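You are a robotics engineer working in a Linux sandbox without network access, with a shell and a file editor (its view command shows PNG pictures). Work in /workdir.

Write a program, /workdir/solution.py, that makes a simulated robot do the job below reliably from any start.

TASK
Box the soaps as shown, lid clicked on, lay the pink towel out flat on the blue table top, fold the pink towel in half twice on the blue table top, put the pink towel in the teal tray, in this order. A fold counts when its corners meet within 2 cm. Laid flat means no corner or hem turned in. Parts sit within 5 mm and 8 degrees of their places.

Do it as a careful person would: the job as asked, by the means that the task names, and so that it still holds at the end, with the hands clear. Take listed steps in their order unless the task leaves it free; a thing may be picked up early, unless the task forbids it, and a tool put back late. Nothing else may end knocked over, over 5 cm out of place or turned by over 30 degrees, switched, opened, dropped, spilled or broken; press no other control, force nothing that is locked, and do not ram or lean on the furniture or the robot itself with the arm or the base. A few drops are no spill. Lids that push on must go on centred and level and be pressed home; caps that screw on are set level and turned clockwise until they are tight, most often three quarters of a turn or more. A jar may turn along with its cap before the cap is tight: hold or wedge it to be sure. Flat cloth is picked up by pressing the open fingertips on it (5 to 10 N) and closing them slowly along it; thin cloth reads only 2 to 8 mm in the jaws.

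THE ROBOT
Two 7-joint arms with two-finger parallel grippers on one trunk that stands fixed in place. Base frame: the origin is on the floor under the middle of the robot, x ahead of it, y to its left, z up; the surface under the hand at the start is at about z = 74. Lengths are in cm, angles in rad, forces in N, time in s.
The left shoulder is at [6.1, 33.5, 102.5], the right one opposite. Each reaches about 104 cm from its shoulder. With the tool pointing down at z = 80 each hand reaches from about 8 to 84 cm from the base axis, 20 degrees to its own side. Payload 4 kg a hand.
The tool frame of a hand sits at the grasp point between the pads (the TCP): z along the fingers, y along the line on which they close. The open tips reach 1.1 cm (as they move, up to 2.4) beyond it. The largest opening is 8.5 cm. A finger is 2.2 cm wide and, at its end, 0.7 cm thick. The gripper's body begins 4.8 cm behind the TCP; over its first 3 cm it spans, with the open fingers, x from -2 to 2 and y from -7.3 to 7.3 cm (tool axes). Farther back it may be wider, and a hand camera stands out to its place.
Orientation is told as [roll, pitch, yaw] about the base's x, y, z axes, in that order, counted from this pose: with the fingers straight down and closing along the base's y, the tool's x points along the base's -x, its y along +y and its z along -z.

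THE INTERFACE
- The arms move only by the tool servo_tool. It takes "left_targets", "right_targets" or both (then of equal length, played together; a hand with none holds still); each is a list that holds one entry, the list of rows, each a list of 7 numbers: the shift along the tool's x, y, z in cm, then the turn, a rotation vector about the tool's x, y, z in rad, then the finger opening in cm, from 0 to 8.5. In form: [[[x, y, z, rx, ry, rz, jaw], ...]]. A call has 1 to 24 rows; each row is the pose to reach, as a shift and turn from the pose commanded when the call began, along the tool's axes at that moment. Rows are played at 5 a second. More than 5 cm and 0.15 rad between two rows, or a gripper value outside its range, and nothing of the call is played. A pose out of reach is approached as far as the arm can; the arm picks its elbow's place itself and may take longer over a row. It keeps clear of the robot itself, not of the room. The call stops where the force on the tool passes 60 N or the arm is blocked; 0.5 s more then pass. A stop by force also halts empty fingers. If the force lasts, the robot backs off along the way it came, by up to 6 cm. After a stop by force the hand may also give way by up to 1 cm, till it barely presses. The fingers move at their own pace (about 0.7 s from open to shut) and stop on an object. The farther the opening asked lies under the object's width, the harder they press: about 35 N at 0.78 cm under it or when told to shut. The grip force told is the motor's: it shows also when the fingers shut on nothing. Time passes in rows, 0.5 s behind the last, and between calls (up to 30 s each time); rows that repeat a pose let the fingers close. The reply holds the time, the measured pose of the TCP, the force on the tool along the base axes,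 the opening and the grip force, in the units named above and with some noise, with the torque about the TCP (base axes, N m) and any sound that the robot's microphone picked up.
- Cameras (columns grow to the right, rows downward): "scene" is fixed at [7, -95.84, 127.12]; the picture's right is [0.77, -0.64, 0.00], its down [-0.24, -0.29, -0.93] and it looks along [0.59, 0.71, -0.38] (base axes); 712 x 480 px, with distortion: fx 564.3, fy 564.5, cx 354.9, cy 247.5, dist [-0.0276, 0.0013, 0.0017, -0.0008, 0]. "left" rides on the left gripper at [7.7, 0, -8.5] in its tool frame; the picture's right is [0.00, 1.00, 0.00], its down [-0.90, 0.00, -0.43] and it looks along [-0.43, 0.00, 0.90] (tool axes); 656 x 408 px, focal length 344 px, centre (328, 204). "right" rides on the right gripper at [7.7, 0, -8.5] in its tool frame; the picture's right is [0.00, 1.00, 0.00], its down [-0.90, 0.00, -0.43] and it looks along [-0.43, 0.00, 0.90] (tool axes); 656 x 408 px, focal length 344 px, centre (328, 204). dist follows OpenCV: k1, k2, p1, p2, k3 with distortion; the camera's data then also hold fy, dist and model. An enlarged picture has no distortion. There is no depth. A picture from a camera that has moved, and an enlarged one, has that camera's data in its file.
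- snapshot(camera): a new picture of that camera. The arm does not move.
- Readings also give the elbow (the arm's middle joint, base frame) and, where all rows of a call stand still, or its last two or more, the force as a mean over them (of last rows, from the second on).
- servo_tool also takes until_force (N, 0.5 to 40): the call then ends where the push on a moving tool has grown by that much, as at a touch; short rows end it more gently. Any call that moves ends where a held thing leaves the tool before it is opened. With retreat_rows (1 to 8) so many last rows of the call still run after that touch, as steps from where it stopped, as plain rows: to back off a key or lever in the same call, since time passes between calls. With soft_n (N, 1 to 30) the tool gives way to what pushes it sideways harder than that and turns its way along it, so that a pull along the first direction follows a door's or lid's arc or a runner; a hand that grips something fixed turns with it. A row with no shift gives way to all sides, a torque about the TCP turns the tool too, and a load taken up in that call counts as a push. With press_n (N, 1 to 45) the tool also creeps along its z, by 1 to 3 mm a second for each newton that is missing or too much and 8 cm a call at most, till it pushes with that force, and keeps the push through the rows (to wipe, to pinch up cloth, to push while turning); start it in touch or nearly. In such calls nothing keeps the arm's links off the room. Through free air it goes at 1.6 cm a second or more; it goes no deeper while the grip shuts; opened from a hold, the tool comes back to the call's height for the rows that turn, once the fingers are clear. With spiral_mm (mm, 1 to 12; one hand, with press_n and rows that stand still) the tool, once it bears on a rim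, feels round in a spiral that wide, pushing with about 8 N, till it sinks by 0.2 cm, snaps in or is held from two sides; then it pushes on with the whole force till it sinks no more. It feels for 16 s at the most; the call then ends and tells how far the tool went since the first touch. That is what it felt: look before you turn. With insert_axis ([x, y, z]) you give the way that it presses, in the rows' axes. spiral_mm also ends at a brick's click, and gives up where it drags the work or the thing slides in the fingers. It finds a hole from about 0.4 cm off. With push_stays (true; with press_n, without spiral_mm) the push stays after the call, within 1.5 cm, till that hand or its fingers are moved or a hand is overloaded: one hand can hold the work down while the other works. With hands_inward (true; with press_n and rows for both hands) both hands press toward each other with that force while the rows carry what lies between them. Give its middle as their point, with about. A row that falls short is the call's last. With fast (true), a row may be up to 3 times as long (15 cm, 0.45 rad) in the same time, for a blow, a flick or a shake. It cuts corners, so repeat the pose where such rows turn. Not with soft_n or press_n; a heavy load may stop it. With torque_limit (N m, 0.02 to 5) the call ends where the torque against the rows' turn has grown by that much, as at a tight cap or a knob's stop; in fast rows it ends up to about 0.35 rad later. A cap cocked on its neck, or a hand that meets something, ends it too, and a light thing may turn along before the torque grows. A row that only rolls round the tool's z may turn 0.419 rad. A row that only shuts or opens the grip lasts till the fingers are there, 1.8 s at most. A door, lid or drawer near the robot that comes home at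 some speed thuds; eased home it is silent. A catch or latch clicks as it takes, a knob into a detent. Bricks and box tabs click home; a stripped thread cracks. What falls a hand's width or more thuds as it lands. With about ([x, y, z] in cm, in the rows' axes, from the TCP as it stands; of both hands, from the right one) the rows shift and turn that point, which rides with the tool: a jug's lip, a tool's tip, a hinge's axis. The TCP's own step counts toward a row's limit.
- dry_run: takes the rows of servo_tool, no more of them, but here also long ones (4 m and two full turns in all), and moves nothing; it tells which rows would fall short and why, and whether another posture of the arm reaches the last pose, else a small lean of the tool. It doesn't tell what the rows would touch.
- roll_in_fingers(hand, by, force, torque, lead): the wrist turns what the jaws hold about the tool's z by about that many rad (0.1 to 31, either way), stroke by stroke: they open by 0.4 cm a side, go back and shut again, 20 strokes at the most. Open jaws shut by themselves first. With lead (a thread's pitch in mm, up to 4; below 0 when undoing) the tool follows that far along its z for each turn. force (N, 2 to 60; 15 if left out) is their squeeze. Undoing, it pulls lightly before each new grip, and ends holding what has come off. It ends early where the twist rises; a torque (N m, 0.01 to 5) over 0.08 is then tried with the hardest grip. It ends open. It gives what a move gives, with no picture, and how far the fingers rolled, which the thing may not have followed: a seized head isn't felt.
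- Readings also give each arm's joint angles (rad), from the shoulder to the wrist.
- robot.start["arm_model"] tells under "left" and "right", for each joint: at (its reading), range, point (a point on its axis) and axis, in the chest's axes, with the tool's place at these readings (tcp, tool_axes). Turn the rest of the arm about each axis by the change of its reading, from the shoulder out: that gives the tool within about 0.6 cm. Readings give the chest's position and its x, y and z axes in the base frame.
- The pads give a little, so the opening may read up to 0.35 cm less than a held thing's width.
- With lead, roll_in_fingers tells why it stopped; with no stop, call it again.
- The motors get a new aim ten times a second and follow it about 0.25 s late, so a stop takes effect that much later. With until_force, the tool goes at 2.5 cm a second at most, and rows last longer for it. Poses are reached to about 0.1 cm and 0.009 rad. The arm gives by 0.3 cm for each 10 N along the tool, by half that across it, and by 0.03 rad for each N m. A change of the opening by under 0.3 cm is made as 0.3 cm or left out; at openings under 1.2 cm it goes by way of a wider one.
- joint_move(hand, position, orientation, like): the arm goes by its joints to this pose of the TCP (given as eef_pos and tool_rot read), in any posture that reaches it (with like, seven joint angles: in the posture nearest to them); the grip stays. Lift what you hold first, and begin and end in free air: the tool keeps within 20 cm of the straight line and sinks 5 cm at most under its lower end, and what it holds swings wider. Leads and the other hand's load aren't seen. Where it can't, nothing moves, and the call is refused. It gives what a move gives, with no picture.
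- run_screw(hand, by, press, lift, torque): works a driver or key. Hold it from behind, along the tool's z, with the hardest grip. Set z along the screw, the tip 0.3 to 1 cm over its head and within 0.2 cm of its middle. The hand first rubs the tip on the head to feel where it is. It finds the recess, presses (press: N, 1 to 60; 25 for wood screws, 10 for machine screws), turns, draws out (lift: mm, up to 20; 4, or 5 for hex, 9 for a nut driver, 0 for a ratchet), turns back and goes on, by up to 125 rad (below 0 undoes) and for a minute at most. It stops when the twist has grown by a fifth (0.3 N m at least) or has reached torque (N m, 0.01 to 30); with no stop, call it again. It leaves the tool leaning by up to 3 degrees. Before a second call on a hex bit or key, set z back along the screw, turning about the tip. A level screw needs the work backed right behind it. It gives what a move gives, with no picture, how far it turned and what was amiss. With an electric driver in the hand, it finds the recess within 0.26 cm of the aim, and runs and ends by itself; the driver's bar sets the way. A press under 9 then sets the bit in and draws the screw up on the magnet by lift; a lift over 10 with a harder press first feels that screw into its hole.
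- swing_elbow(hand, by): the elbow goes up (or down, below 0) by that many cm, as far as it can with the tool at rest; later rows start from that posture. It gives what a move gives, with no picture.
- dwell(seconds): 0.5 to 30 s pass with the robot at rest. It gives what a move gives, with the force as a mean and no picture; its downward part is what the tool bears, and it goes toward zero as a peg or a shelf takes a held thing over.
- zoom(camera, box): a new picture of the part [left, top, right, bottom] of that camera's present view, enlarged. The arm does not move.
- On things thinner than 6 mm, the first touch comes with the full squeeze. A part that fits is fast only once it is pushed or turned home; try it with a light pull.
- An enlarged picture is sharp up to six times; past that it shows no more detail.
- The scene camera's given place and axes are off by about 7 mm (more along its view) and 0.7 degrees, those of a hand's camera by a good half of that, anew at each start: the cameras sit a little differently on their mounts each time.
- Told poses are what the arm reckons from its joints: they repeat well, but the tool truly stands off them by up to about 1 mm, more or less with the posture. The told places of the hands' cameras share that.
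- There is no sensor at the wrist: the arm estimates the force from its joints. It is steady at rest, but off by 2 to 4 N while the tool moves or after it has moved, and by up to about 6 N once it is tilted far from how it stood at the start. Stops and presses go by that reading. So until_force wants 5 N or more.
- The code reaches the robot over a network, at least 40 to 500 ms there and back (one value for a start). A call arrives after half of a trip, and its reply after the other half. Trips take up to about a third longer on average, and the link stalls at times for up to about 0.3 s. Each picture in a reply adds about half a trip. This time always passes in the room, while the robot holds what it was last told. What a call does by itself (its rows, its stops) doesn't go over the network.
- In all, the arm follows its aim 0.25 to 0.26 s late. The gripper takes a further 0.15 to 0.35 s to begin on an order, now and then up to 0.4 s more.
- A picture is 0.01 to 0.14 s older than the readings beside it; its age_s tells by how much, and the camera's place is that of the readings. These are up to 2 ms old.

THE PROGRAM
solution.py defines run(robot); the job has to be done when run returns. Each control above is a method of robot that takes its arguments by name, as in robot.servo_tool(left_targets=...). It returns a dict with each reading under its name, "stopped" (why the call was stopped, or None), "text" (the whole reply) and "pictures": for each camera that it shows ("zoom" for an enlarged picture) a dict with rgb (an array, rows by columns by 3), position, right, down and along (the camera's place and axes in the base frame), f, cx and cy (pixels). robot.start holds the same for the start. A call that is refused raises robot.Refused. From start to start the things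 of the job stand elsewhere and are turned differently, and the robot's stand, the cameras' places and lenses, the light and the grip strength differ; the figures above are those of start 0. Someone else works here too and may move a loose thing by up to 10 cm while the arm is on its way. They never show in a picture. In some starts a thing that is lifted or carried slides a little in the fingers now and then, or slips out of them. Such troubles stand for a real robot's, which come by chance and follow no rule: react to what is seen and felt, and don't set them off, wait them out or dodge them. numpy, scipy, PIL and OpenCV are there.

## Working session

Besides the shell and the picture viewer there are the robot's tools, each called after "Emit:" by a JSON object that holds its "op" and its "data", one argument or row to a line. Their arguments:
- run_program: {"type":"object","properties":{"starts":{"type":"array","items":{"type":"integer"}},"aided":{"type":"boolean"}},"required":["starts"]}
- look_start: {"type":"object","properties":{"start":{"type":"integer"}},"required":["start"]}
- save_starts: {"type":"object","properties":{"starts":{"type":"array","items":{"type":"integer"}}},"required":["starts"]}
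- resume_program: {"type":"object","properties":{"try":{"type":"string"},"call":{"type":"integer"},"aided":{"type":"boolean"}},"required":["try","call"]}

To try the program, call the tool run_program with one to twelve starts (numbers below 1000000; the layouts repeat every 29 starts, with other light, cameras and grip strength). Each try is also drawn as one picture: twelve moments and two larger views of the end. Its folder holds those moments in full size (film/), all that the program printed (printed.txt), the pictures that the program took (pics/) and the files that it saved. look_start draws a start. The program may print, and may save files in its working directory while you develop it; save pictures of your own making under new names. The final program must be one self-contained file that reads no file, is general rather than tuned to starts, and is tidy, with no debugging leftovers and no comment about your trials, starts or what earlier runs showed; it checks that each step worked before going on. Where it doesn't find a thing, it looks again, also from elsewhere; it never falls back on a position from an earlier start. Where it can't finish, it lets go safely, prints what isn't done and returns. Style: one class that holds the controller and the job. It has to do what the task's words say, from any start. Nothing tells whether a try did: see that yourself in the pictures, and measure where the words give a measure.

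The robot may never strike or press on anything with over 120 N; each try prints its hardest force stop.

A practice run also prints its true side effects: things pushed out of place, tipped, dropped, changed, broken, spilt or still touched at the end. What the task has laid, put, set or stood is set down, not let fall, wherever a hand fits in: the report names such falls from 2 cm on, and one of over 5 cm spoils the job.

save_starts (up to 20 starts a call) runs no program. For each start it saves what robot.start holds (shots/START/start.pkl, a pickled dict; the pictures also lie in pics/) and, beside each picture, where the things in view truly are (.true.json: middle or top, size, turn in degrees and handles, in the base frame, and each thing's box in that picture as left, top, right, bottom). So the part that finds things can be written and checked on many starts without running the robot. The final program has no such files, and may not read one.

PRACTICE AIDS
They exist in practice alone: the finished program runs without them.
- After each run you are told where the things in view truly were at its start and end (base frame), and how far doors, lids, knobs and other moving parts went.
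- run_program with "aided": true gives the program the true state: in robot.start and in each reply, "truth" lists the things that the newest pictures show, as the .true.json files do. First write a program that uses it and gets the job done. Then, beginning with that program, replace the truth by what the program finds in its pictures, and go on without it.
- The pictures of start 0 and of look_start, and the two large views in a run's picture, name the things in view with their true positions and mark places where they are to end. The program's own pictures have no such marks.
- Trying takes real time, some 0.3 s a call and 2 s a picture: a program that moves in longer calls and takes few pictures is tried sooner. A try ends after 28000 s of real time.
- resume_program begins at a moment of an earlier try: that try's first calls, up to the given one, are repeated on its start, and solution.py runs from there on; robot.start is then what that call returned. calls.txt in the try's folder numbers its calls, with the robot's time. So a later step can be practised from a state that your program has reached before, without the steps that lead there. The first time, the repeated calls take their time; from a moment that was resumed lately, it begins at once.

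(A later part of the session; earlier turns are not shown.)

```bash
cd /workdir; cat src/b1_geom.py src/b2_shapes.py src/c_motion.py
```

```text
def unit(vector):
    vector = np.asarray(vector, float)
    return vector / max(np.linalg.norm(vector), 1e-9)


def heading(angle):
    return np.array([np.cos(angle), np.sin(angle)])


def bearing(vector):
    return np.arctan2(vector[1], vector[0])


def leftward(vector):
    return np.array([-vector[1], vector[0]])


def nearest(angle, reference, period=2 * PI):
    """The angle, changed by whole periods to lie nearest to the reference."""
    return (angle - reference + period / 2) % period - period / 2 + reference


def turn(*vector):
    return Rotation.from_rotvec(vector).as_matrix()


def tool_axes(yaw, lean=UPRIGHT):
    return turn(lean[1], -lean[0], 0) @ turn(0, 0, yaw) @ POINTING_DOWN


def yaw_and_lean(axes):
    lean = unit(axes[:2, 2]) * math.acos(min(1.0, -axes[2, 2]))
    return bearing((turn(lean[1], -lean[0], 0).T @ axes @ POINTING_DOWN)[:2, 0]), lean


def largest(mask, within=True):
    """The connected patch of the mask that has the most cells in this region."""
    labels = ndimage.label(mask)[0]
    counted = labels[mask & within]
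    return labels == (np.bincount(counted).argmax() if len(counted) else -1)


def patches_ringed_by(mask, ring):
    """The broad patches of the mask, a little widened, that have much of this other mask around them."""
    patches, count = ndimage.label(cv2.morphologyEx(mask.astype(np.uint8), cv2.MORPH_OPEN, np.ones((15, 15))))
    widened = ndimage.maximum_filter(patches, 11)
    ringed, rim = (np.bincount(widened[part & ~mask], minlength=count + 1) for part in (ring, ~mask))
    return (ringed > 0.2 * rim)[widened] & (widened > 0)


def outermost(points, way):
    return points[np.argmax(points @ way)]


def at_height(places, height):
    return np.concatenate([places, np.full_like(places[..., :1], height)], axis=-1)


def frame(position, axes):
    matrix = np.eye(4)
    matrix[:3, :3], matrix[:3, 3] = axes, position
    return matrix


def lying(point, yaw, height=TABLE):
    """The frame of a thing that stands level, with its foot at this height."""
    return frame([point[0], point[1], height], turn(0, 0, yaw))


def shifted(matrix, step):
    return frame([step[0], step[1], 0], np.eye(3)) @ matrix


def raised(matrix, height):
    return frame([*matrix[:2, 3], height], matrix[:3, :3])


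def nudge(change):
    return frame(change[:3], turn(*change[3:]))


def carry(matrix, points):
    return np.asarray(points, float) @ matrix[:3, :3].T + matrix[:3, 3]


def yaw_of(matrix):
    return bearing(matrix[:2, 0])


def box_distance(box, half, points):
    """From these points to the box with this middle frame; below zero inside it."""
    beyond = abs(carry(np.linalg.inv(box), points)) - half
    return np.linalg.norm(np.maximum(beyond, 0), axis=-1) + np.minimum(beyond.max(axis=-1), 0)


def block(length, width, foot, top, radius=0.0, upright_edges_only=False):
    """Points whose hull is a box with rounded edges."""
    rounding = radius * np.array([1, 1, not upright_edges_only])
    half = np.array([length, width, top - foot]) / 2 - rounding
    bulges = np.array([unit(way) for way in itertools.product((0, 1), repeat=3) if any(way)]) * rounding
    points = [np.array(signs) * (half + bulges) for signs in itertools.product((-1, 1), repeat=3)]
    return np.unique(np.concatenate(points) + [0, 0, (foot + top) / 2], axis=0)


def tip_length(jaw):
    """How far the fingertips reach beyond the TCP at this opening."""
    return 2.4 - 1.3 * (max(jaw, 0.0) / OPEN) ** 2.3


def fingers(jaw):
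    """The pads and the links behind them, as convex pieces in the tool's frame."""
    face, tip = jaw / 2, tip_length(jaw)
    pad = [(1.1, face, tip), (1.1, face + 0.7, tip), (1.1, face, tip - 3.8), (1.1, face + 1.1, tip - 3.8)]
    link = [(1.4, face, tip - 3.5), (1.4, face + 1.4, tip - 3.5), (1.9, face, tip - 4.8),
            (1.4, face + 3.1, tip - 4.8), (1.4, 6.9, -7.0), (1.9, 1.0, -7.0)]
    return [np.concatenate([np.array(piece) * [front, side, 1] for front in (-1, 1)])
            for piece in (pad, link) for side in (-1, 1)]


def kind(colour, size, *pieces):
    return Record(colour=colour, size=np.array(size), pieces=pieces)


KINDS = {
    "dish": kind("yellow", (14.4, 5.8, 2.2), block(14.4, 5.8, 0, 1.2, 0.05), block(13.7, 5.12, 1.2, 2.2)),
    "lid": kind("yellow", (14.4, 5.8, 2.8), block(14.4, 5.8, 0, 2.8, 0.2)),
    "box": kind("yellow", (14.4, 5.8, 4.0), block(14.4, 5.8, 0, 4.0, 0.2)),
    "grid": kind("white", (13.0, 4.4, 2.8), block(13.0, 4.2, 0.35, 0.5), block(0.3, 4.4, 0.5, 2.8)),
    "soap": kind("green", (5.8, 4.1, 2.5), block(5.75, 4.05, 0, 2.5, 0.55)),
    "tray": kind("teal", (22.0, 26.0, 3.5), block(21.9, 25.9, 0, 3.5, 1.7, True)),
}
# The leaflet's frame is in the middle of its foot, with x to the back: the card's corners, then its base's.
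LEAFLET_HULL = np.array([[x, y, z] for x, z in ((0, 0), (13.5, 26.5), (19.3, 0)) for y in (-21.0, 21.0)])

# The hand behind its fingers, as balls in the tool's frame: x, y, z, radius.
HAND_BALLS = np.array([[0, 0, -10, 4.2], [0, 0, -15, 4.7], [0, 0, -21, 4.7], [0, 0, -28, 5.2], [8.3, 0, -9.7, 2.3],
                       [6, 2.8, -16, 2.4], [6, -2.8, -16, 2.4], [-5, 0, -10.5, 2.4]])
# How each part is held: the tool's yaw on it, the fingertips' height over its foot, its width there, and the
# openings to come at it, to hold it and to let it go.
GRIPS = {
    "grid": Record(yaw=PI / 2, tips=1.2, width=0.3, wide=3.0, tight=0.0, loose=2.0),
    "soap": Record(yaw=0.0, tips=0.9, width=4.05, wide=6.4, tight=3.2, loose=5.2),
    "lid": Record(yaw=0.0, tips=1.0, width=5.75, wide=8.2, tight=5.0, loose=7.6),
    "box": Record(yaw=0.0, tips=1.8, width=5.75, wide=8.2, tight=5.0, loose=7.6),
}
# Where the parts' feet sit in the dish's frame.
GRID_SEAT, SOAP_SEATS, LID_SEAT = (0, 0, 0.4), ((3.3, 0, 0.9), (-3.3, 0, 0.9)), (0, 0, 1.2)
TOWEL, HALF, QUARTER = (37.5, 29.2), (38.2, 14.8), (19.3, 15.2)
# Where a hand lands in the first fold, from the corner under it: to the right, and short of the hem.
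LANDING = {"left": (2.1, 1.45), "right": (-1.1, 1.3)}
# The same in the second fold: toward the hems, and beyond the lower end.
SECOND_LANDING = np.array([0.15, -6.4])
# How far apart corners may be seen. The outline hides the inner layers of the folded towel, so that gets less.
MEETING = {"half": 1.95, "quarter": 1.7, "carried": 1.8, "tray": 1.6}
DRIFT = (0.0, 0.1, 0.4, 0.75)   # of the four layers toward their hems, from the lowest up, as the towel is carried
HEM_SLANTS = np.array([[0, 0.15], [-0.2, 0]])   # from a corner to its rounded edges, for the outline and the top layer
ATTEMPTS = 12
OVERHANG = 3.4      # of the folded towel over the table's edge, for a finger to get under it
GRIP_INSET = 4.0    # of the hold on the folded towel, from its loose corners
TRAY_FLOOR = TABLE + 0.4
STEPS = ("box the soaps", "lay the towel out flat", "fold the towel in half twice", "put the towel in the tray")
HOVER = 83.5        # of the TCP, for a close look
CARRY = 4.1         # of a carried part's foot over the table

# Hues (degrees) of log(red / green), log(blue / green), once the table top has TABLE_TINT.
TABLE_TINT = np.array([-0.18, 0.0, 0.16])
HUES = {"pink": (-15, 70), "blue": (105, 162), "teal": (162, 203), "green": (203, 257), "yellow": (257, 320)}
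SHADED = {"yellow": "green", "green": "teal"}    # upright sides take on the table's blue
CELL = 0.25                                 # of the maps that pictures are turned into
ON_TABLE = np.array([3, 3, 0, 0, 0, 0.5])   # how far a fit may shift and turn a thing, in its own axes
ASKEW = np.array([2, 2, 1.5, 0.2, 0.2, 0.3])
MOUNT_SLACK = np.array([0.4, 0.4, 0.4, 0.007, 0.007, 0.007])


class SoapAndTowelJob:
    def __init__(self, robot):
        self.robot = robot
        self.reading = dict(robot.start)
        self.jaw = {hand: OPEN for hand in HANDS}
        chest = np.array(robot.start["chest position"])
        self.cast, self.stalk = {}, {}
        self.mount = {hand: np.zeros(6) for hand in HANDS}
        self.sounds = ""
        self.steps_done = self.attempt = 0
        self.table = self.leaflet = self.dish = self.tray = None
        self.loose, self.seated = [], []
        self.held = self.grip = self.grip_seen = self.view = None
        self.lane = 4.0     # the y of the towel's middle when it is laid out
        self.cloth = self.clutter = np.zeros((0, 2))
        self.shoulder = {hand: chest + [6.1, 33.3 * SIDE[hand], 0] for hand in HANDS}

    # ------------------------------------------------------------------ arms

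    def call(self, control, **arguments):
        reply = getattr(self.robot, control)(**arguments)
        self.reading.update(reply)
        return reply

    def position(self, hand):
        return np.array(self.reading[hand + "_eef_pos"], float)

    def axes(self, hand):
        return Rotation.from_euler("xyz", self.reading[hand + "_tool_rot"]).as_matrix() @ POINTING_DOWN

    def tool(self, hand):
        return frame(self.position(hand), self.axes(hand))

    def width(self, hand):
        return self.reading[hand + "_gripper_width"]

    def easy_yaw(self, hand, point):
        """The yaw that leaves the last joint in the middle of its range."""
        return PI + bearing(np.asarray(point[:2]) - self.shoulder[hand][:2])

    def pose(self, hand):
        position, (yaw, lean) = self.position(hand), yaw_and_lean(self.axes(hand))
        wound = self.easy_yaw(hand, position) - SIDE[hand] * self.reading[hand + "_joint angles"][6]
        return np.array([*position, nearest(yaw, wound), *lean, self.jaw[hand]])

    def reaches(self, hand, point, lean=UPRIGHT):
        wrist = np.asarray(point) - WRIST * tool_axes(0, lean)[:, 2]
        return np.linalg.norm(wrist - self.shoulder[hand]) <= REACH

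    def drawn_in(self, hand, point, lean):
        """The point, moved level toward the shoulder as far as the hand needs to get there."""
        inward = np.array([*unit((self.shoulder[hand] - point)[:2]), 0])
        places = point + np.outer(np.arange(0, 6, 0.5), inward)
        return next((place for place in places if self.reaches(hand, place, lean)), point)

    def lean_to_reach(self, hand, point):
        """The least outward lean with which the hand gets there."""
        outward = unit((np.asarray(point) - self.shoulder[hand])[:2])
        return next((outward * lean for lean in np.arange(0, 0.9, 0.05) if self.reaches(hand, point, outward * lean)),
                    outward * 0.9)

    def move(self, ways, pace=4.0, rows=1, rest=0, **options):
        """Leads the hands through their waypoints together; tells whether they got to the end.

        A waypoint may give "at" or "by", "yaw", "lean" and "jaw"; the rest stays as it is.
        """
        stops = {hand: [self.pose(hand)] for hand in ways}
        for hand, way in ways.items():
            for waypoint in way:
                pose = stops[hand][-1].copy()
                pose[:3] = waypoint.get("at", pose[:3] + waypoint.get("by", 0.0))
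                if "yaw" in waypoint:
                    pose[3] = nearest(waypoint["yaw"], self.easy_yaw(hand, pose))
                pose[4:6] = waypoint.get("lean", pose[4:6])
                pose[6] = self.jaw[hand] = float(np.clip(waypoint.get("jaw", pose[6]), 0, OPEN))
                stops[hand].append(pose)
        stops = np.array(list(stops.values()))
        track = []
        for start, end in zip(stops.swapaxes(0, 1), stops.swapaxes(0, 1)[1:]):
            change = end - start
            shift = np.linalg.norm(change[:, :3], axis=1).max()
            twist = (abs(change[:, 3]) + np.linalg.norm(change[:, 4:6], axis=1)).max()
            count = max(rows, math.ceil(shift / pace), math.ceil(twist / 0.13))
            track += [start + change * k / count for k in range(1, count + 1)]
        track += [track[-1]] * rest
        for first in range(0, len(track), 24):
            targets = {hand + "_targets": [[self.row(hand, poses[k]) for poses in track[first:first + 24]]]
                       for k, hand in enumerate(ways)}
            reply = self.call("servo_tool", **targets, **options)
            self.sounds += str(reply.get("heard") or "")
            if reply["stopped"] or any("out of reach" in key for key in reply):
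                return False
        return True

    def row(self, hand, pose):
        back = self.axes(hand).T
        twist = Rotation.from_matrix(back @ tool_axes(pose[3], pose[4:6])).as_rotvec()
        shift = back @ (pose[:3] - self.position(hand))
        return [float(value) for value in (*shift, *twist, np.clip(pose[6], 0, OPEN))]

    def go(self, hand, *way, **options):
        return self.move({hand: way}, **options)

    def bear_down(self, hands, force):
        """Lets the hands sink till they rest on something; gives the reading that means this force there."""
        force += max(0.0, *(self.reading[hand + "_force"][2] - 1 for hand in hands))
        for _ in range(8):
            before = {hand: self.position(hand)[2] for hand in hands}
            self.move({hand: [{}] for hand in hands}, rows=7, press_n=force)
            if all(before[hand] - self.position(hand)[2] < 0.2 for hand in hands):
                break
        return force

    def settle_posture(self, hand, point, yaw=PI, lean=UPRIGHT):
        """Goes to a pose high in free air by the joints, into the posture with the elbow on top."""
        pan = self.easy_yaw(hand, point) - PI
        roll = nearest(yaw, pan + PI) - pan - PI
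        like = [-SIDE[hand] * pan, 0.3, 0.0, 1.7, 0.0, 1.1, -SIDE[hand] * roll]
        orientation = Rotation.from_matrix(tool_axes(yaw, lean) @ POINTING_DOWN).as_euler("xyz")
        try:
            self.call("joint_move", hand=hand, position=[float(value) for value in point],
                      orientation=orientation.tolist(), like=[float(value) for value in like])
        except self.robot.Refused:
            self.go(hand, dict(at=point, yaw=yaw, lean=lean))

    def is_wound_up(self, hand):
        angles = self.reading[hand + "_joint angles"]
        return abs(angles[2]) > 1.5 or abs(angles[4]) > 1.7 or angles[5] < 0

    def rise(self, hand, height):
        if self.position(hand)[2] < height - 0.3:
            point = [*self.position(hand)[:2], height]
            lean = self.pose(hand)[4:6]
            if not self.reaches(hand, point, lean):
                lean = self.lean_to_reach(hand, point)
            self.go(hand, dict(at=point, lean=lean))

    def stand_by(self, hand):
        """Takes the empty hand out of the way, to its own side."""
        self.rise(hand, 86)
        point = [46, 38 * SIDE[hand], 99]
        self.travel(hand, point, PI, jaw=OPEN)
        if self.is_wound_up(hand):
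            self.settle_posture(hand, point)

    def get_ready(self, hand, height=86.0):
        """Lifts the empty hand, and mends the arm's posture where that has left the wrist near its stops."""
        self.rise(hand, height)
        if self.is_wound_up(hand):
            self.stand_by(hand)

    # ------------------------------------------------------------------ room to move

    def leaflet_room(self, points):
        slope = math.atan2(*LEAFLET_HULL[2, ::2])
        card = self.leaflet @ nudge([0, 0, 0, 0, slope, 0]) @ nudge([6, 0, 14.9, 0, 0, 0])
        return box_distance(card, [6, 21, 14.9], points)

    def room(self, points, besides=(), cloth=True):
        """From these points to the nearest thing on the table."""
        points = np.asarray(points, float)
        gaps = [self.leaflet_room(points)]
        for thing in self.loose + [self.dish, self.tray]:
            if thing is not None and not any(thing is other for other in (self.held, *besides)):
                size = KINDS[thing.kind].size + [0, 0, 1.2 * (thing.kind == "dish")]
                gaps.append(box_distance(thing.frame @ nudge([0, 0, size[2] / 2, 0, 0, 0]), size / 2, points))
        for spots, height, margin in [(self.clutter, 3.8, 0.0)] + [(self.cloth, 4.5, 0.6)] * cloth:
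            if len(spots):
                across = KDTree(spots).query(points[:, :2])[0]
                gaps.append(np.hypot(across, np.maximum(points[:, 2] - TABLE - height, 0)) - margin)
        return np.min(gaps, axis=0)

    def hand_room(self, point, yaw, lean, jaw, **ignored):
        balls = np.vstack([HAND_BALLS, np.pad(np.concatenate(fingers(jaw)), ((0, 0), (0, 1)))])
        tool = frame(point, tool_axes(yaw, lean))
        return (self.room(carry(tool, balls[:, :3]), **ignored) - balls[:, 3]).min()

    def travel(self, hand, point, yaw, lean=UPRIGHT, jaw=None, besides=(), **options):
        """Goes to a pose by the first of a few ways that keeps the hand clear, and a part that it holds."""
        start = self.pose(hand)
        goal = np.array([*point, nearest(yaw, self.easy_yaw(hand, point)), *lean, start[6] if jaw is None else jaw])
        inward = [-12, 0, 0, 0, 0, 0, 0]
        ways = [[goal], [np.r_[goal[:3], start[3], goal[4:]], goal], [np.r_[start[:3], goal[3], start[4:]], goal],
                [start + inward, goal], [goal + inward, goal], [start + inward, goal + inward, goal]]

        def room(way):
            gaps = [1.5]
            for pose in np.concatenate([np.linspace(a, b, 9)[1:] for a, b in zip([start] + way, way)])[:-1]:
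                gaps.append(self.hand_room(pose[:3], pose[3], pose[4:6], pose[6], besides=besides, cloth=False))
                if self.held is not None:
                    place = frame(pose[:3], tool_axes(pose[3], pose[4:6])) @ self.grip
                    gaps.append(self.leaflet_room(self.footprint(self.held, place)).min())
            return min(gaps)

        way = ways[0] if room(ways[0]) >= 1.5 else max(ways, key=room)
        return self.go(hand, *[dict(at=pose[:3], yaw=pose[3], lean=pose[4:6], jaw=pose[6]) for pose in way], **options)

    def overlook(self, hand, point, height=104.0, lean=0.42):
        """A view from above, with this point on the table in the part that the fingers leave free."""
        x = point[0] - (lean - 0.15) * (height - 63)
        too_far = max(x - self.table.near - 26, 0)
        self.get_ready(hand)
        self.travel(hand, [x - too_far, point[1], height], PI, (lean + min(too_far / 55, 0.3), 0), OPEN)
        return self.look(hand)
```

```bash
cd /workdir; cat src/g_towel_eye.py src/h_towel.py
```

```text
    # ------------------------------------------------------------------ seeing the towel

    def see_towel(self, height=TABLE + 0.5, overhang=3.0):
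        """The towel's outline at this height, from as many views as it takes to see all of it."""
        cells = self.cells((self.table.near - overhang, -60), (self.table.near + 52, self.table.left), height)
        search = [(self.table.near + 18, y) for y in (0, 25, -18)]
        views, target = [], self.cloth.mean(axis=0) if len(self.cloth) else search[0]
        for _ in range(5):
            views.append(self.overlook("left", (target[0] + 1, max(target[1], -15)), 115))
            towel = self.trace_towel(views, cells)
            if towel is not None and towel.unseen is None:
                break
            target = search[len(views) % 3] if towel is None else towel.unseen
        if towel is None:
            raise RuntimeError("the towel is not to be seen")
        self.cloth = towel.area
        cells[..., 2] = TABLE + 3.5
        towel.tray, towel.box = (
            cells[::2, ::2][ndimage.binary_opening(self.vote(views, [colour], cells) > 0.5, iterations=4)[::2, ::2], :2]
            for colour in ("teal", "yellow"))
        towel.box = towel.box[towel.box[:, 0] > self.table.near + 3]
        towel.box = towel.box[np.linalg.norm(towel.box - self.dish.frame[:2, 3], axis=1) < 22]
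        towel.tray = towel.tray[np.linalg.norm(towel.tray - self.tray.frame[:2, 3], axis=1) < 28]
        self.clutter = np.concatenate([towel.tray, towel.box])
        return towel

    def trace_towel(self, views, cells):
        """The outline (anticlockwise, CELL apart), how sharply it turns, and where stripes end on it."""
        pink = ndimage.binary_opening(self.vote(views, ["pink"], cells) > 0)
        mask = cv2.morphologyEx(pink.astype(np.uint8), cv2.MORPH_CLOSE, np.ones((9, 9))) > 0
        mask = ndimage.binary_fill_holes(largest(mask & (self.vote(views, ["blue", "teal"], cells) <= 0)))
        if mask.sum() * CELL ** 2 < 60:
            return None
        cut = ndimage.binary_dilation(mask, iterations=2) & (self.vote(views, [], cells) == 0)
        border = max(cv2.findContours(mask.astype(np.uint8), cv2.RETR_EXTERNAL, cv2.CHAIN_APPROX_NONE)[0], key=len)
        border = ndimage.gaussian_filter1d(cells[border[::-1, 0, 1], border[::-1, 0, 0], :2], 1.0, axis=0, mode="wrap")
        border = border if cv2.contourArea(border.astype(np.float32), True) > 0 else border[::-1]
        run = np.r_[0, np.cumsum(np.linalg.norm(np.diff(border, axis=0), axis=1))]
        outline = np.stack([np.interp(np.arange(0, run[-1], CELL), run, part) for part in border.T], axis=1)
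        before, after = outline - np.roll(outline, 9, axis=0), np.roll(outline, -9, axis=0) - outline
        bend = nearest(bearing(after.T) - bearing(before.T), 0)
        inward = heading(bearing(before.T) + (bend + PI) / 2).T
        outline -= inward * CELL / 2
        probes = at_height(outline[:, None] + inward[:, None] * np.array([[0.7], [1.1], [1.5]]), cells[0, 0, 2])
        redness = np.max([np.where(self.sample(view.hidden, pixels, 1.0) < 0.5,
                                   self.sample(np.log(view.rgb[..., 0] / view.rgb[..., 1]), pixels), -1)
                          for view in views for pixels in [self.project(view, probes)]], axis=0).mean(axis=1)
        pale, count = ndimage.label(ndimage.uniform_filter1d(redness, 3) < 0.6 * np.median(redness))
        return Record(outline=outline, bend=bend, inward=inward, area=cells[::4, ::4][mask[::4, ::4], :2],
                      stripes=[int(np.flatnonzero(pale == k + 1).mean()) for k in range(count)],
                      unseen=cells[cut, :2].mean(axis=0) if cut.sum() > 4 else None, views=views)

    @staticmethod
    def likeliest_hem(towel, suspects):
        """The two outline points, anticlockwise, that are likeliest the corners of one hem, rather of a long one.

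        They are sharp, a hem's length apart with the stripe half way, far enough apart for two hands, and
        not near points that have let down before.
        """
        bend, count = towel.bend, len(towel.outline)
        peaks = np.flatnonzero((bend == ndimage.maximum_filter1d(bend, 21, mode="wrap")) & (bend > 0.3))

        def worth(ends):
            length, *marks = (np.array([ends[1], *towel.stripes]) - ends[0]) % count * CELL
            halves = np.array([99.0] + [part for mark in marks if mark < length for part in (mark, length - mark)])
            size = max(np.exp(-((halves - 0.49 * hem) / 2) ** 2).max() - ((length - 0.96 * hem) / 7) ** 2 - dislike
                       for hem, dislike in zip(TOWEL, (0, 0.9)))
            passed = bend[peaks][((peaks - ends[0]) % count * CELL < length) & (peaks != ends[0])]
            doubts = sum(np.linalg.norm(towel.outline[end] - point) < 5.5 for end in ends for point in suspects)
            crowded = max(16 - pdist(towel.outline[list(ends)])[0], 0)
            sharp = np.minimum(bend[list(ends)], 1.45).sum()
            return 1.5 * sharp + size - np.maximum(passed - 0.6, 0).sum() - 0.5 * doubts - crowded

        return max(itertools.permutations(peaks, 2), key=worth)

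    @staticmethod
    def quadrangle(towel):
        """The outline as four sides between its corners: near left, near right, far right, far left.

        Each corner lies where the last stretches of its two hems meet; gaps tell how much cloth is missing there.
        """
        outline, count = towel.outline, len(towel.outline)
        box = cv2.boxPoints(cv2.minAreaRect(outline.astype(np.float32))).astype(float)
        box = box[np.argsort((bearing((box - box.mean(axis=0)).T) - PI / 2) % (2 * PI))]
        tips = [int(np.argmax(outline @ (unit(box[k] - box[k - 1]) + unit(box[k] - box[k - 3])))) for k in range(4)]
        corners, stray = [], 0.0
        for tip, following in zip(tips, tips[1:] + tips[:1]):
            hems = [outline[(tip + way * np.arange(4, 22)) % count] for way in (-1, 1)]
            normals = np.array([np.linalg.svd(hem - hem.mean(axis=0))[2][1] for hem in hems])
            offsets = [normal @ hem.mean(axis=0) for normal, hem in zip(normals, hems)]
            corner = np.linalg.lstsq(normals, offsets, rcond=None)[0]
            corners.append(corner if np.linalg.norm(corner - outline[tip]) < 1.5 else outline[tip])
            side = np.roll(outline, -tip, axis=0)[:(following - tip) % count + 1] - outline[tip]
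            stray = max(stray, abs(side @ leftward(unit(side[-1]))).max())
        corners = np.array(corners)
        return Record(corners=corners, gaps=np.linalg.norm(corners - outline[tips], axis=1), stray=stray,
                      bends=towel.bend[tips], sides=np.linalg.norm(np.roll(corners, -1, axis=0) - corners, axis=1))

    def see_corner(self, hand, corner, outwards, top):
        """Traces a near corner in an enlarged view from outside it."""
        self.get_ready(hand)
        self.travel(hand, [*corner + np.array([7, 2]) @ outwards, 99], bearing(-outwards[1]), jaw=OPEN, rest=2)
        x, y = self.project(self.look(hand), [*corner - 2 * outwards.sum(axis=0), top])
        box = [int(value) for value in (x - 130, max(y - 80, 0), x + 130, max(y - 80, 0) + 160)]
        view = self.develop(hand, self.call("zoom", camera=hand, box=box)["pictures"]["zoom"])
        return self.trace_corner(view, corner, outwards, top)

    def trace_corner(self, view, corner, outwards, top):
        """The places that the cloth covers near a corner with these two outward ways, and its top layer's corner.

        Seen from outside, each hem is a dark line: the top layer reaches as far as the first ones.
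        """
        offsets = np.mgrid[-7:4:0.05, -7:4:0.05].transpose(1, 2, 0)
        places = corner + offsets @ outwards
        middle, upper = (self.project(view, at_height(places + slant @ outwards, height))
                         for slant, height in zip(HEM_SLANTS, ((TABLE + top) / 2, top)))
        cloth, layer = (self.sample(view.masks["pink"], pixels) > 0.5 for pixels in (middle, upper))
        light = np.log(self.sample(view.rgb[..., 0], upper, 1.0))
        for image, inside in ((light, layer), (light.T, layer.T)):
            smooth = ndimage.gaussian_filter(image, (0.8, 3))
            inside[3:-1] &= smooth[:-4] - smooth[4:] < 0.07
        cloth, layer = (ndimage.binary_opening(mask, np.ones((9, 9))) for mask in (cloth, layer))
        cloth, layer = (np.vstack([places[0, 0], places[mask]])
                        for mask in (largest(cloth), largest(layer, offsets.max(axis=-1) < -5)))
        return cloth, outermost(layer, outwards.sum(axis=0))

    def layer_corners(self, hand, corner, outwards, top, covered=(), tucked=()):
        """The corners of the hidden layers, then the top one, then the two that stand out most.

        Covered corners are given by their places, tucked ones from the top corner; both are kept within the outline.
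        """
        cloth, upper = self.see_corner(hand, corner, outwards, top)
        near = np.vstack([cloth[np.linalg.norm(cloth - upper, axis=1) < 3.5], upper])
        hidden = [*covered, *(upper + offset @ outwards for offset in tucked)]
        return np.array([cloth[np.linalg.norm(cloth - point, axis=1).argmin()] for point in hidden] + [upper]
                        + [outermost(near, heading(angle) @ outwards) for angle in (0.35, PI / 2 - 0.35)])

    def corners_meet(self, points, stage):
        """Holds them to a stricter limit than the task's, which eases toward it in the last attempts."""
        return pdist(points).max() < max(MEETING[stage], 2.0 - 0.06 * (ATTEMPTS - 1 - self.attempt))

    # ------------------------------------------------------------------ handling cloth

    @staticmethod
    def hem_bite(point, inward, yaw, depth=2.3, jaw=4.5, lean=0.1):
        """A bite on a hem: the inner finger stays at this depth while the outer one scoops the hem up against it.

        A bite has the hand's yaw, lean and opening, and where the TCP is with the fingers open and with them shut.
        """
        anchor = point + depth * inward
        wide, shut = (anchor - inward * (tip_length(gap) * math.sin(lean) + gap / 2 * math.cos(lean))
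                      for gap in (jaw, 0.5))
        return Record(open=wide, shut=shut, jaw=jaw, lean=inward * lean, yaw=nearest(bearing(inward) + PI / 2, yaw, PI))

    def bite_room(self, bite):
        return self.hand_room([*bite.open, TABLE + tip_length(bite.jaw)], bite.yaw, bite.lean, bite.jaw,
                              besides=[self.tray, self.dish], cloth=False)

    def pinch(self, bites, force, height):
        """Presses the open fingertips on the cloth and shuts them; gives the hands that have caught nothing."""
        for hand in bites:
            self.get_ready(hand)
        # The left hand has been looking from over the middle, so it goes first.
        for hand, bite in sorted(bites.items()):
            self.travel(hand, self.drawn_in(hand, [*bite.open, 86], bite.lean), bite.yaw, bite.lean, bite.jaw)
        self.move({hand: [dict(at=[*bite.open, height])] for hand, bite in bites.items()}, pace=1.5, until_force=12)
        if any(np.linalg.norm(self.position(hand)[:2] - bite.open) > 2.5 for hand, bite in bites.items()):
            self.release(bites)
            return list(bites)
        force = self.bear_down(bites, force)
        for rows in (int(min(bite.jaw for bite in bites.values()) / 0.37), 5, 5):
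            ways = {hand: [dict(at=[*bite.shut, self.position(hand)[2] + 0.1], jaw=0)] for hand, bite in bites.items()}
            if self.move(ways, rows=rows, rest=2, press_n=force):
                break
        self.move({hand: [dict(by=[0, 0, 1.5])] for hand in bites}, rows=2, rest=1)
        empty = [hand for hand in bites if not self.hold_cloth([hand])]
        if empty:
            self.release(bites)
        return empty

    def hold_cloth(self, hands):
        return all(self.width(hand) > 0.12 for hand in hands)

    def lead(self, ways, **options):
        """Moves hands that hold cloth through their waypoints; tells whether they still hold it."""
        for _ in range(3):
            if self.move(ways, **options) or not self.hold_cloth(ways):
                break
            ways = {hand: way[-1:] for hand, way in ways.items()}
        return self.hold_cloth(ways)

    def release(self, hands, jaw=4.0):
        self.move({hand: [dict(jaw=jaw)] for hand in hands}, rows=4, rest=2)
        self.move({hand: [dict(by=[0, 0, 2]), dict(by=[0, 0, 7])] for hand in hands}, pace=2)

    def stroke(self, strokes, force, top):
        """Slides cloth under the shut fingertips. Each hand is given a point on it and a shift."""
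        for hand in strokes:
            self.get_ready(hand)
        for hand, (point, _) in strokes.items():
            self.travel(hand, [*point, 86], -SIDE[hand] * PI / 2, self.lean_to_reach(hand, [*point, 86]), 0)
        self.move({hand: [dict(at=[*point, top + 3])] for hand, (point, _) in strokes.items()}, pace=2)
        force = self.bear_down(strokes, force)
        self.move({hand: [dict(by=[*shift, 0])] for hand, (_, shift) in strokes.items()},
                  pace=0.4, rest=1, press_n=force)
        self.move({hand: [dict(by=[0, 0, 1.5]), dict(by=[0, 0, 6])] for hand in strokes}, pace=2)

    # ------------------------------------------------------------------ laying the towel out

    def find_tray(self):
        """Finds the tray anew and gives a view of it."""
        for point, height in [(self.tray.frame[:2, 3], 104)] + [((self.table.near + 22, y), 112) for y in (-45, -25)]:
            view = self.overlook("right", point, height)
            if self.refit(self.without_towel(view), self.tray):
                return view
        raise RuntimeError("the tray is not to be seen")

    @staticmethod
    def without_towel(view):
        towel = ndimage.binary_dilation(ndimage.binary_opening(view.masks["pink"]), iterations=4)
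        return Record(**dict(vars(view), hidden=view.hidden | towel))

    def make_room(self, towel):
        """Keeps the towel's lane clear of the tray, and takes the box out of it; tells whether it was out."""
        tray, box = (spots[spots[:, 0] < self.far_line() + 4, 1] for spots in (towel.tray, towel.box))
        self.lane = np.clip(tray.max(initial=-99) + 4 + TOWEL[0] / 2, self.lane, 17)
        if box.min(initial=99) > self.lane + TOWEL[0] / 2 + 5:
            return True
        self.clutter = towel.tray
        return not self.park_box()

    def far_line(self):
        """Where the far hem is to lie: the near one on the table, the hands clear of the leaflet and within reach."""
        foot = carry(self.leaflet, np.linspace(*LEAFLET_HULL[:2], 15))
        front = foot[abs(foot[:, 1] - self.lane) < TOWEL[0] / 2 + 4, 0].min(initial=200)
        x, y, _ = self.shoulder["right"]
        reach = x + math.sqrt(REACH ** 2 - (self.lane - TOWEL[0] / 2 - y) ** 2) - 4
        return self.table.near + np.clip(min(front - 2.8, reach) - self.table.near, 30.3, 33.5)

    def spread_towel(self):
        """Lays the towel out by two corners and smooths it, over and over till it is flat; gives its corners."""
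        tugs, suspects = 0, []
        for _ in range(30):
            self.stand_by("right")
            if not tugs:
                self.check_leaflet()
            towel = self.see_towel()
            shape = self.quadrangle(towel)
            clear = shape.corners[:, 0].max() < self.far_line() + 2.5
            if tugs and clear and self.is_spread(shape, 1.0) and shape.corners[:, 0].min() > self.table.near - 0.3:
                return shape.corners
            if not self.make_room(towel):
                continue
            if tugs < 2 and clear and self.is_spread(shape, 3.2):
                self.smooth_out(shape.corners)
                tugs += 1
                continue
            tugs = 0
            if (self.beyond_rim(towel.area) < -1).mean() > 0.2:
                self.take_out(towel)
            elif (towel.outline[:, 0] < self.table.near + 0.6).sum() * CELL > 6:
                self.draw_clear(towel, towel.outline[towel.outline[:, 0].argmin()])
            else:
                suspects = self.take_and_lay(towel, suspects)
        raise RuntimeError("the towel does not lie flat")

    @staticmethod
    def is_spread(shape, slack):
        """Whether the outline has the towel's size and four whole corners."""
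        return (abs(shape.sides - np.tile(TOWEL, 2) - 0.3).max() < slack and shape.gaps.max() < 0.6 + slack / 5
                and shape.stray < 1 + slack / 2)

    def take_and_lay(self, towel, suspects):
        """One try at laying the towel out; gives the points that are not to be trusted as corners next time."""
        ends = self.likeliest_hem(towel, suspects)
        first, last = towel.outline[list(ends)]
        # With the corners one behind the other, the hand on their side takes the far one.
        hands = HANDS if (first - last) @ [0.3 * np.sign(first[1] + last[1]), 1] > 0 else HANDS[::-1]
        bites = {}
        for hand, end, way in zip(hands, ends, (1, -1)):
            misses = sum(np.linalg.norm(towel.outline[end] - point) < 3 for point in suspects)
            choices = [self.corner_bite(hand, towel, end, way, pointed) for pointed in (True, False)]
            bites[hand] = choices[(misses + (towel.bend[end] < 1.7)) % 2]
        cramped = [bite for bite in bites.values() if self.bite_room(bite) < 0.7]
        if cramped:
            self.draw_clear(towel, cramped[0].open)
            return suspects
        empty = self.pinch(bites, 7.5, TABLE + 5.5)
        if empty:
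            return suspects + [point for hand, point in zip(hands, (first, last)) if hand in empty]
        self.lay_out(bites)
        left, right = (self.position(hand)[:2] for hand in HANDS)
        return [] if np.linalg.norm(left - right) < TOWEL[1] else 2 * [left, right]

    def corner_bite(self, hand, towel, end, way, pointed):
        """A bite across a pointed corner, or on the hem that runs this way round from a square one.

        Its heading is the hand's yaw once the hem is stretched from left to right, and its ease the turn
        with which the corner lies down square.
        """
        point, facing = towel.outline[end], -SIDE[hand] * PI / 2
        if pointed:
            line = towel.inward[end]
            bite = Record(open=point + 1.6 * line, shut=point + 1.6 * line, jaw=5.5, lean=UPRIGHT, ease=PI / 4)
        else:
            hem = np.roll(towel.outline, -end, axis=0)
            line = unit(hem[16 * way] - hem[4 * way])
            bite = self.hem_bite(point + 1.8 * line, way * leftward(line), 0)
            bite.ease = 0.0
        swing, easy = nearest(bearing(line) - facing, 0), self.easy_yaw(hand, point)
        bite.heading = min((facing, facing + PI), key=lambda yaw: max(abs(nearest(yaw, easy) + swing - easy), 2.2))
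        bite.yaw = bite.heading + swing
        if not self.reaches(hand, [*point, 86], bite.lean):
            bite.lean = self.lean_to_reach(hand, [*point, 86])
            bite.open, bite.shut = bite.open - 2.2 * bite.lean, bite.shut - 2.2 * bite.lean
        return bite

    def draw_clear(self, towel, corner):
        """Slides the heap toward the middle of its lane, away from what this corner lies against."""
        middle = towel.area.mean(axis=0)
        way = unit(np.array([self.table.near + 17, self.lane]) - corner)
        self.stroke({"left": ((2 * middle + corner) / 3, 7 * way)}, 6, TABLE + 4)

    def beyond_rim(self, points):
        """How far these points lie outside the tray's rim; below zero inside it."""
        inside = (points - self.tray.frame[:2, 3]) @ self.tray.frame[:2, :2]
        return (abs(inside) - KINDS["tray"].size[:2] / 2).max(axis=1)

    def take_out(self, towel):
        """Lifts the towel out of the tray by the top layer's near left corner, so that it falls open."""
        self.stand_by("left")
        self.find_tray()
        firm = np.minimum(KDTree(towel.outline).query(towel.area)[0], abs(self.beyond_rim(towel.area)))
        point = towel.area[np.argmax(towel.area @ [-1, 1] + 9 * np.minimum(firm, 3))] + [1, 0]
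        if not self.pinch({"right": self.top_bite("right", point, [1, 0], 4.0)}, 6, TABLE + 7):
            self.lead({"right": [dict(at=[*self.tray.frame[:2, 3], TABLE + 25]), dict(by=[0, 0, 24])]}, pace=2)
            self.trail("right")

    def lay_out(self, bites):
        """Hangs the stretched towel over the table's edge and draws it up onto the top."""
        def both(*stations):
            return {hand: [dict(at=[self.table.near + x, self.lane + SIDE[hand] * half, z], lean=(lean, 0),
                                yaw=bite.heading - SIDE[hand] * bite.ease * eased) for x, z, lean, eased in stations]
                    for hand, bite in bites.items()}

        half = np.clip(np.linalg.norm(self.position("left") - self.position("right")), 26, 30) / 2
        above = {hand: self.position(hand) + [0, 0, 12] for hand in HANDS}
        self.lead({hand: [dict(at=point, lean=self.lean_to_reach(hand, point))] for hand, point in above.items()})
        self.lead(both((16, 111, 0.2, 0)))
        slack = None
        while half < 23.5 and self.hold_cloth(HANDS):
            half += 0.7
            self.lead(both((16, 111, 0.2, 0)), rest=2)
            pull = (self.reading["right_force"][1] - self.reading["left_force"][1]) / 2
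            slack = pull if slack is None else min(slack, pull)
            if pull > min(slack + 2.5, 5):
                break
        half = min(half - 0.3, TOWEL[0] / 2 + 0.3)
        reach = self.far_line() - self.table.near - 3.5
        if self.hold_cloth(HANDS) and self.lead(both((-2, 110, 0, 0)), pace=2.5):
            self.lead(both((-2, 92, 0, 0), (5, 86, 0, 0), (15, 80, 0, 0), (24, 78, 0, 0.4), (reach, 77.2, 0, 1)),
                      pace=2.5)
        if all(self.position(hand)[2] < 80 for hand in HANDS):
            self.move({hand: [dict(jaw=6)] for hand in HANDS}, rows=12, press_n=self.bear_down(HANDS, 5))
            self.release(HANDS, 6)
        else:
            self.trail(max(HANDS, key=lambda hand: (self.hold_cloth([hand]), not self.is_wound_up(hand))))
        self.cloth = np.array([[self.far_line() - TOWEL[1] / 2, self.lane]])

    def trail(self, hand):
        """Lays the towel down on the table from this hand alone."""
        other = HANDS[hand == "left"]
        self.go(other, dict(jaw=OPEN), rows=3, rest=2)
        self.stand_by(other)
        near, side = self.table.near, SIDE[hand]
        self.lead({hand: [dict(at=[near + 10, self.lane - 4 * side, 116], lean=(0.2, 0))]}, pace=2.5)
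        self.lead({hand: [dict(at=[near + 14, self.lane, 96]),
                          dict(at=[near + 26, self.lane + 14 * side, 78.5], lean=UPRIGHT)]}, pace=2.5)
        self.release([hand])
        self.cloth = np.array([[near + 18, self.lane]])

    def smooth_out(self, corners):
        """Draws the far corners outward under the shut fingertips, which pulls ridges flat."""
        strokes = {}
        for hand, k in zip(HANDS, (3, 2)):
            outward = unit(unit(corners[k] - corners[k - 1]) + unit(corners[k] - corners[k - 3]))
            ahead = np.clip(self.far_line() - corners[k, 0], 0.8, 6)
            strokes[hand] = corners[k] - 1.8 * outward, [ahead, 1.8 * SIDE[hand]]
        self.stroke(strokes, 4, TABLE + 0.6)
```

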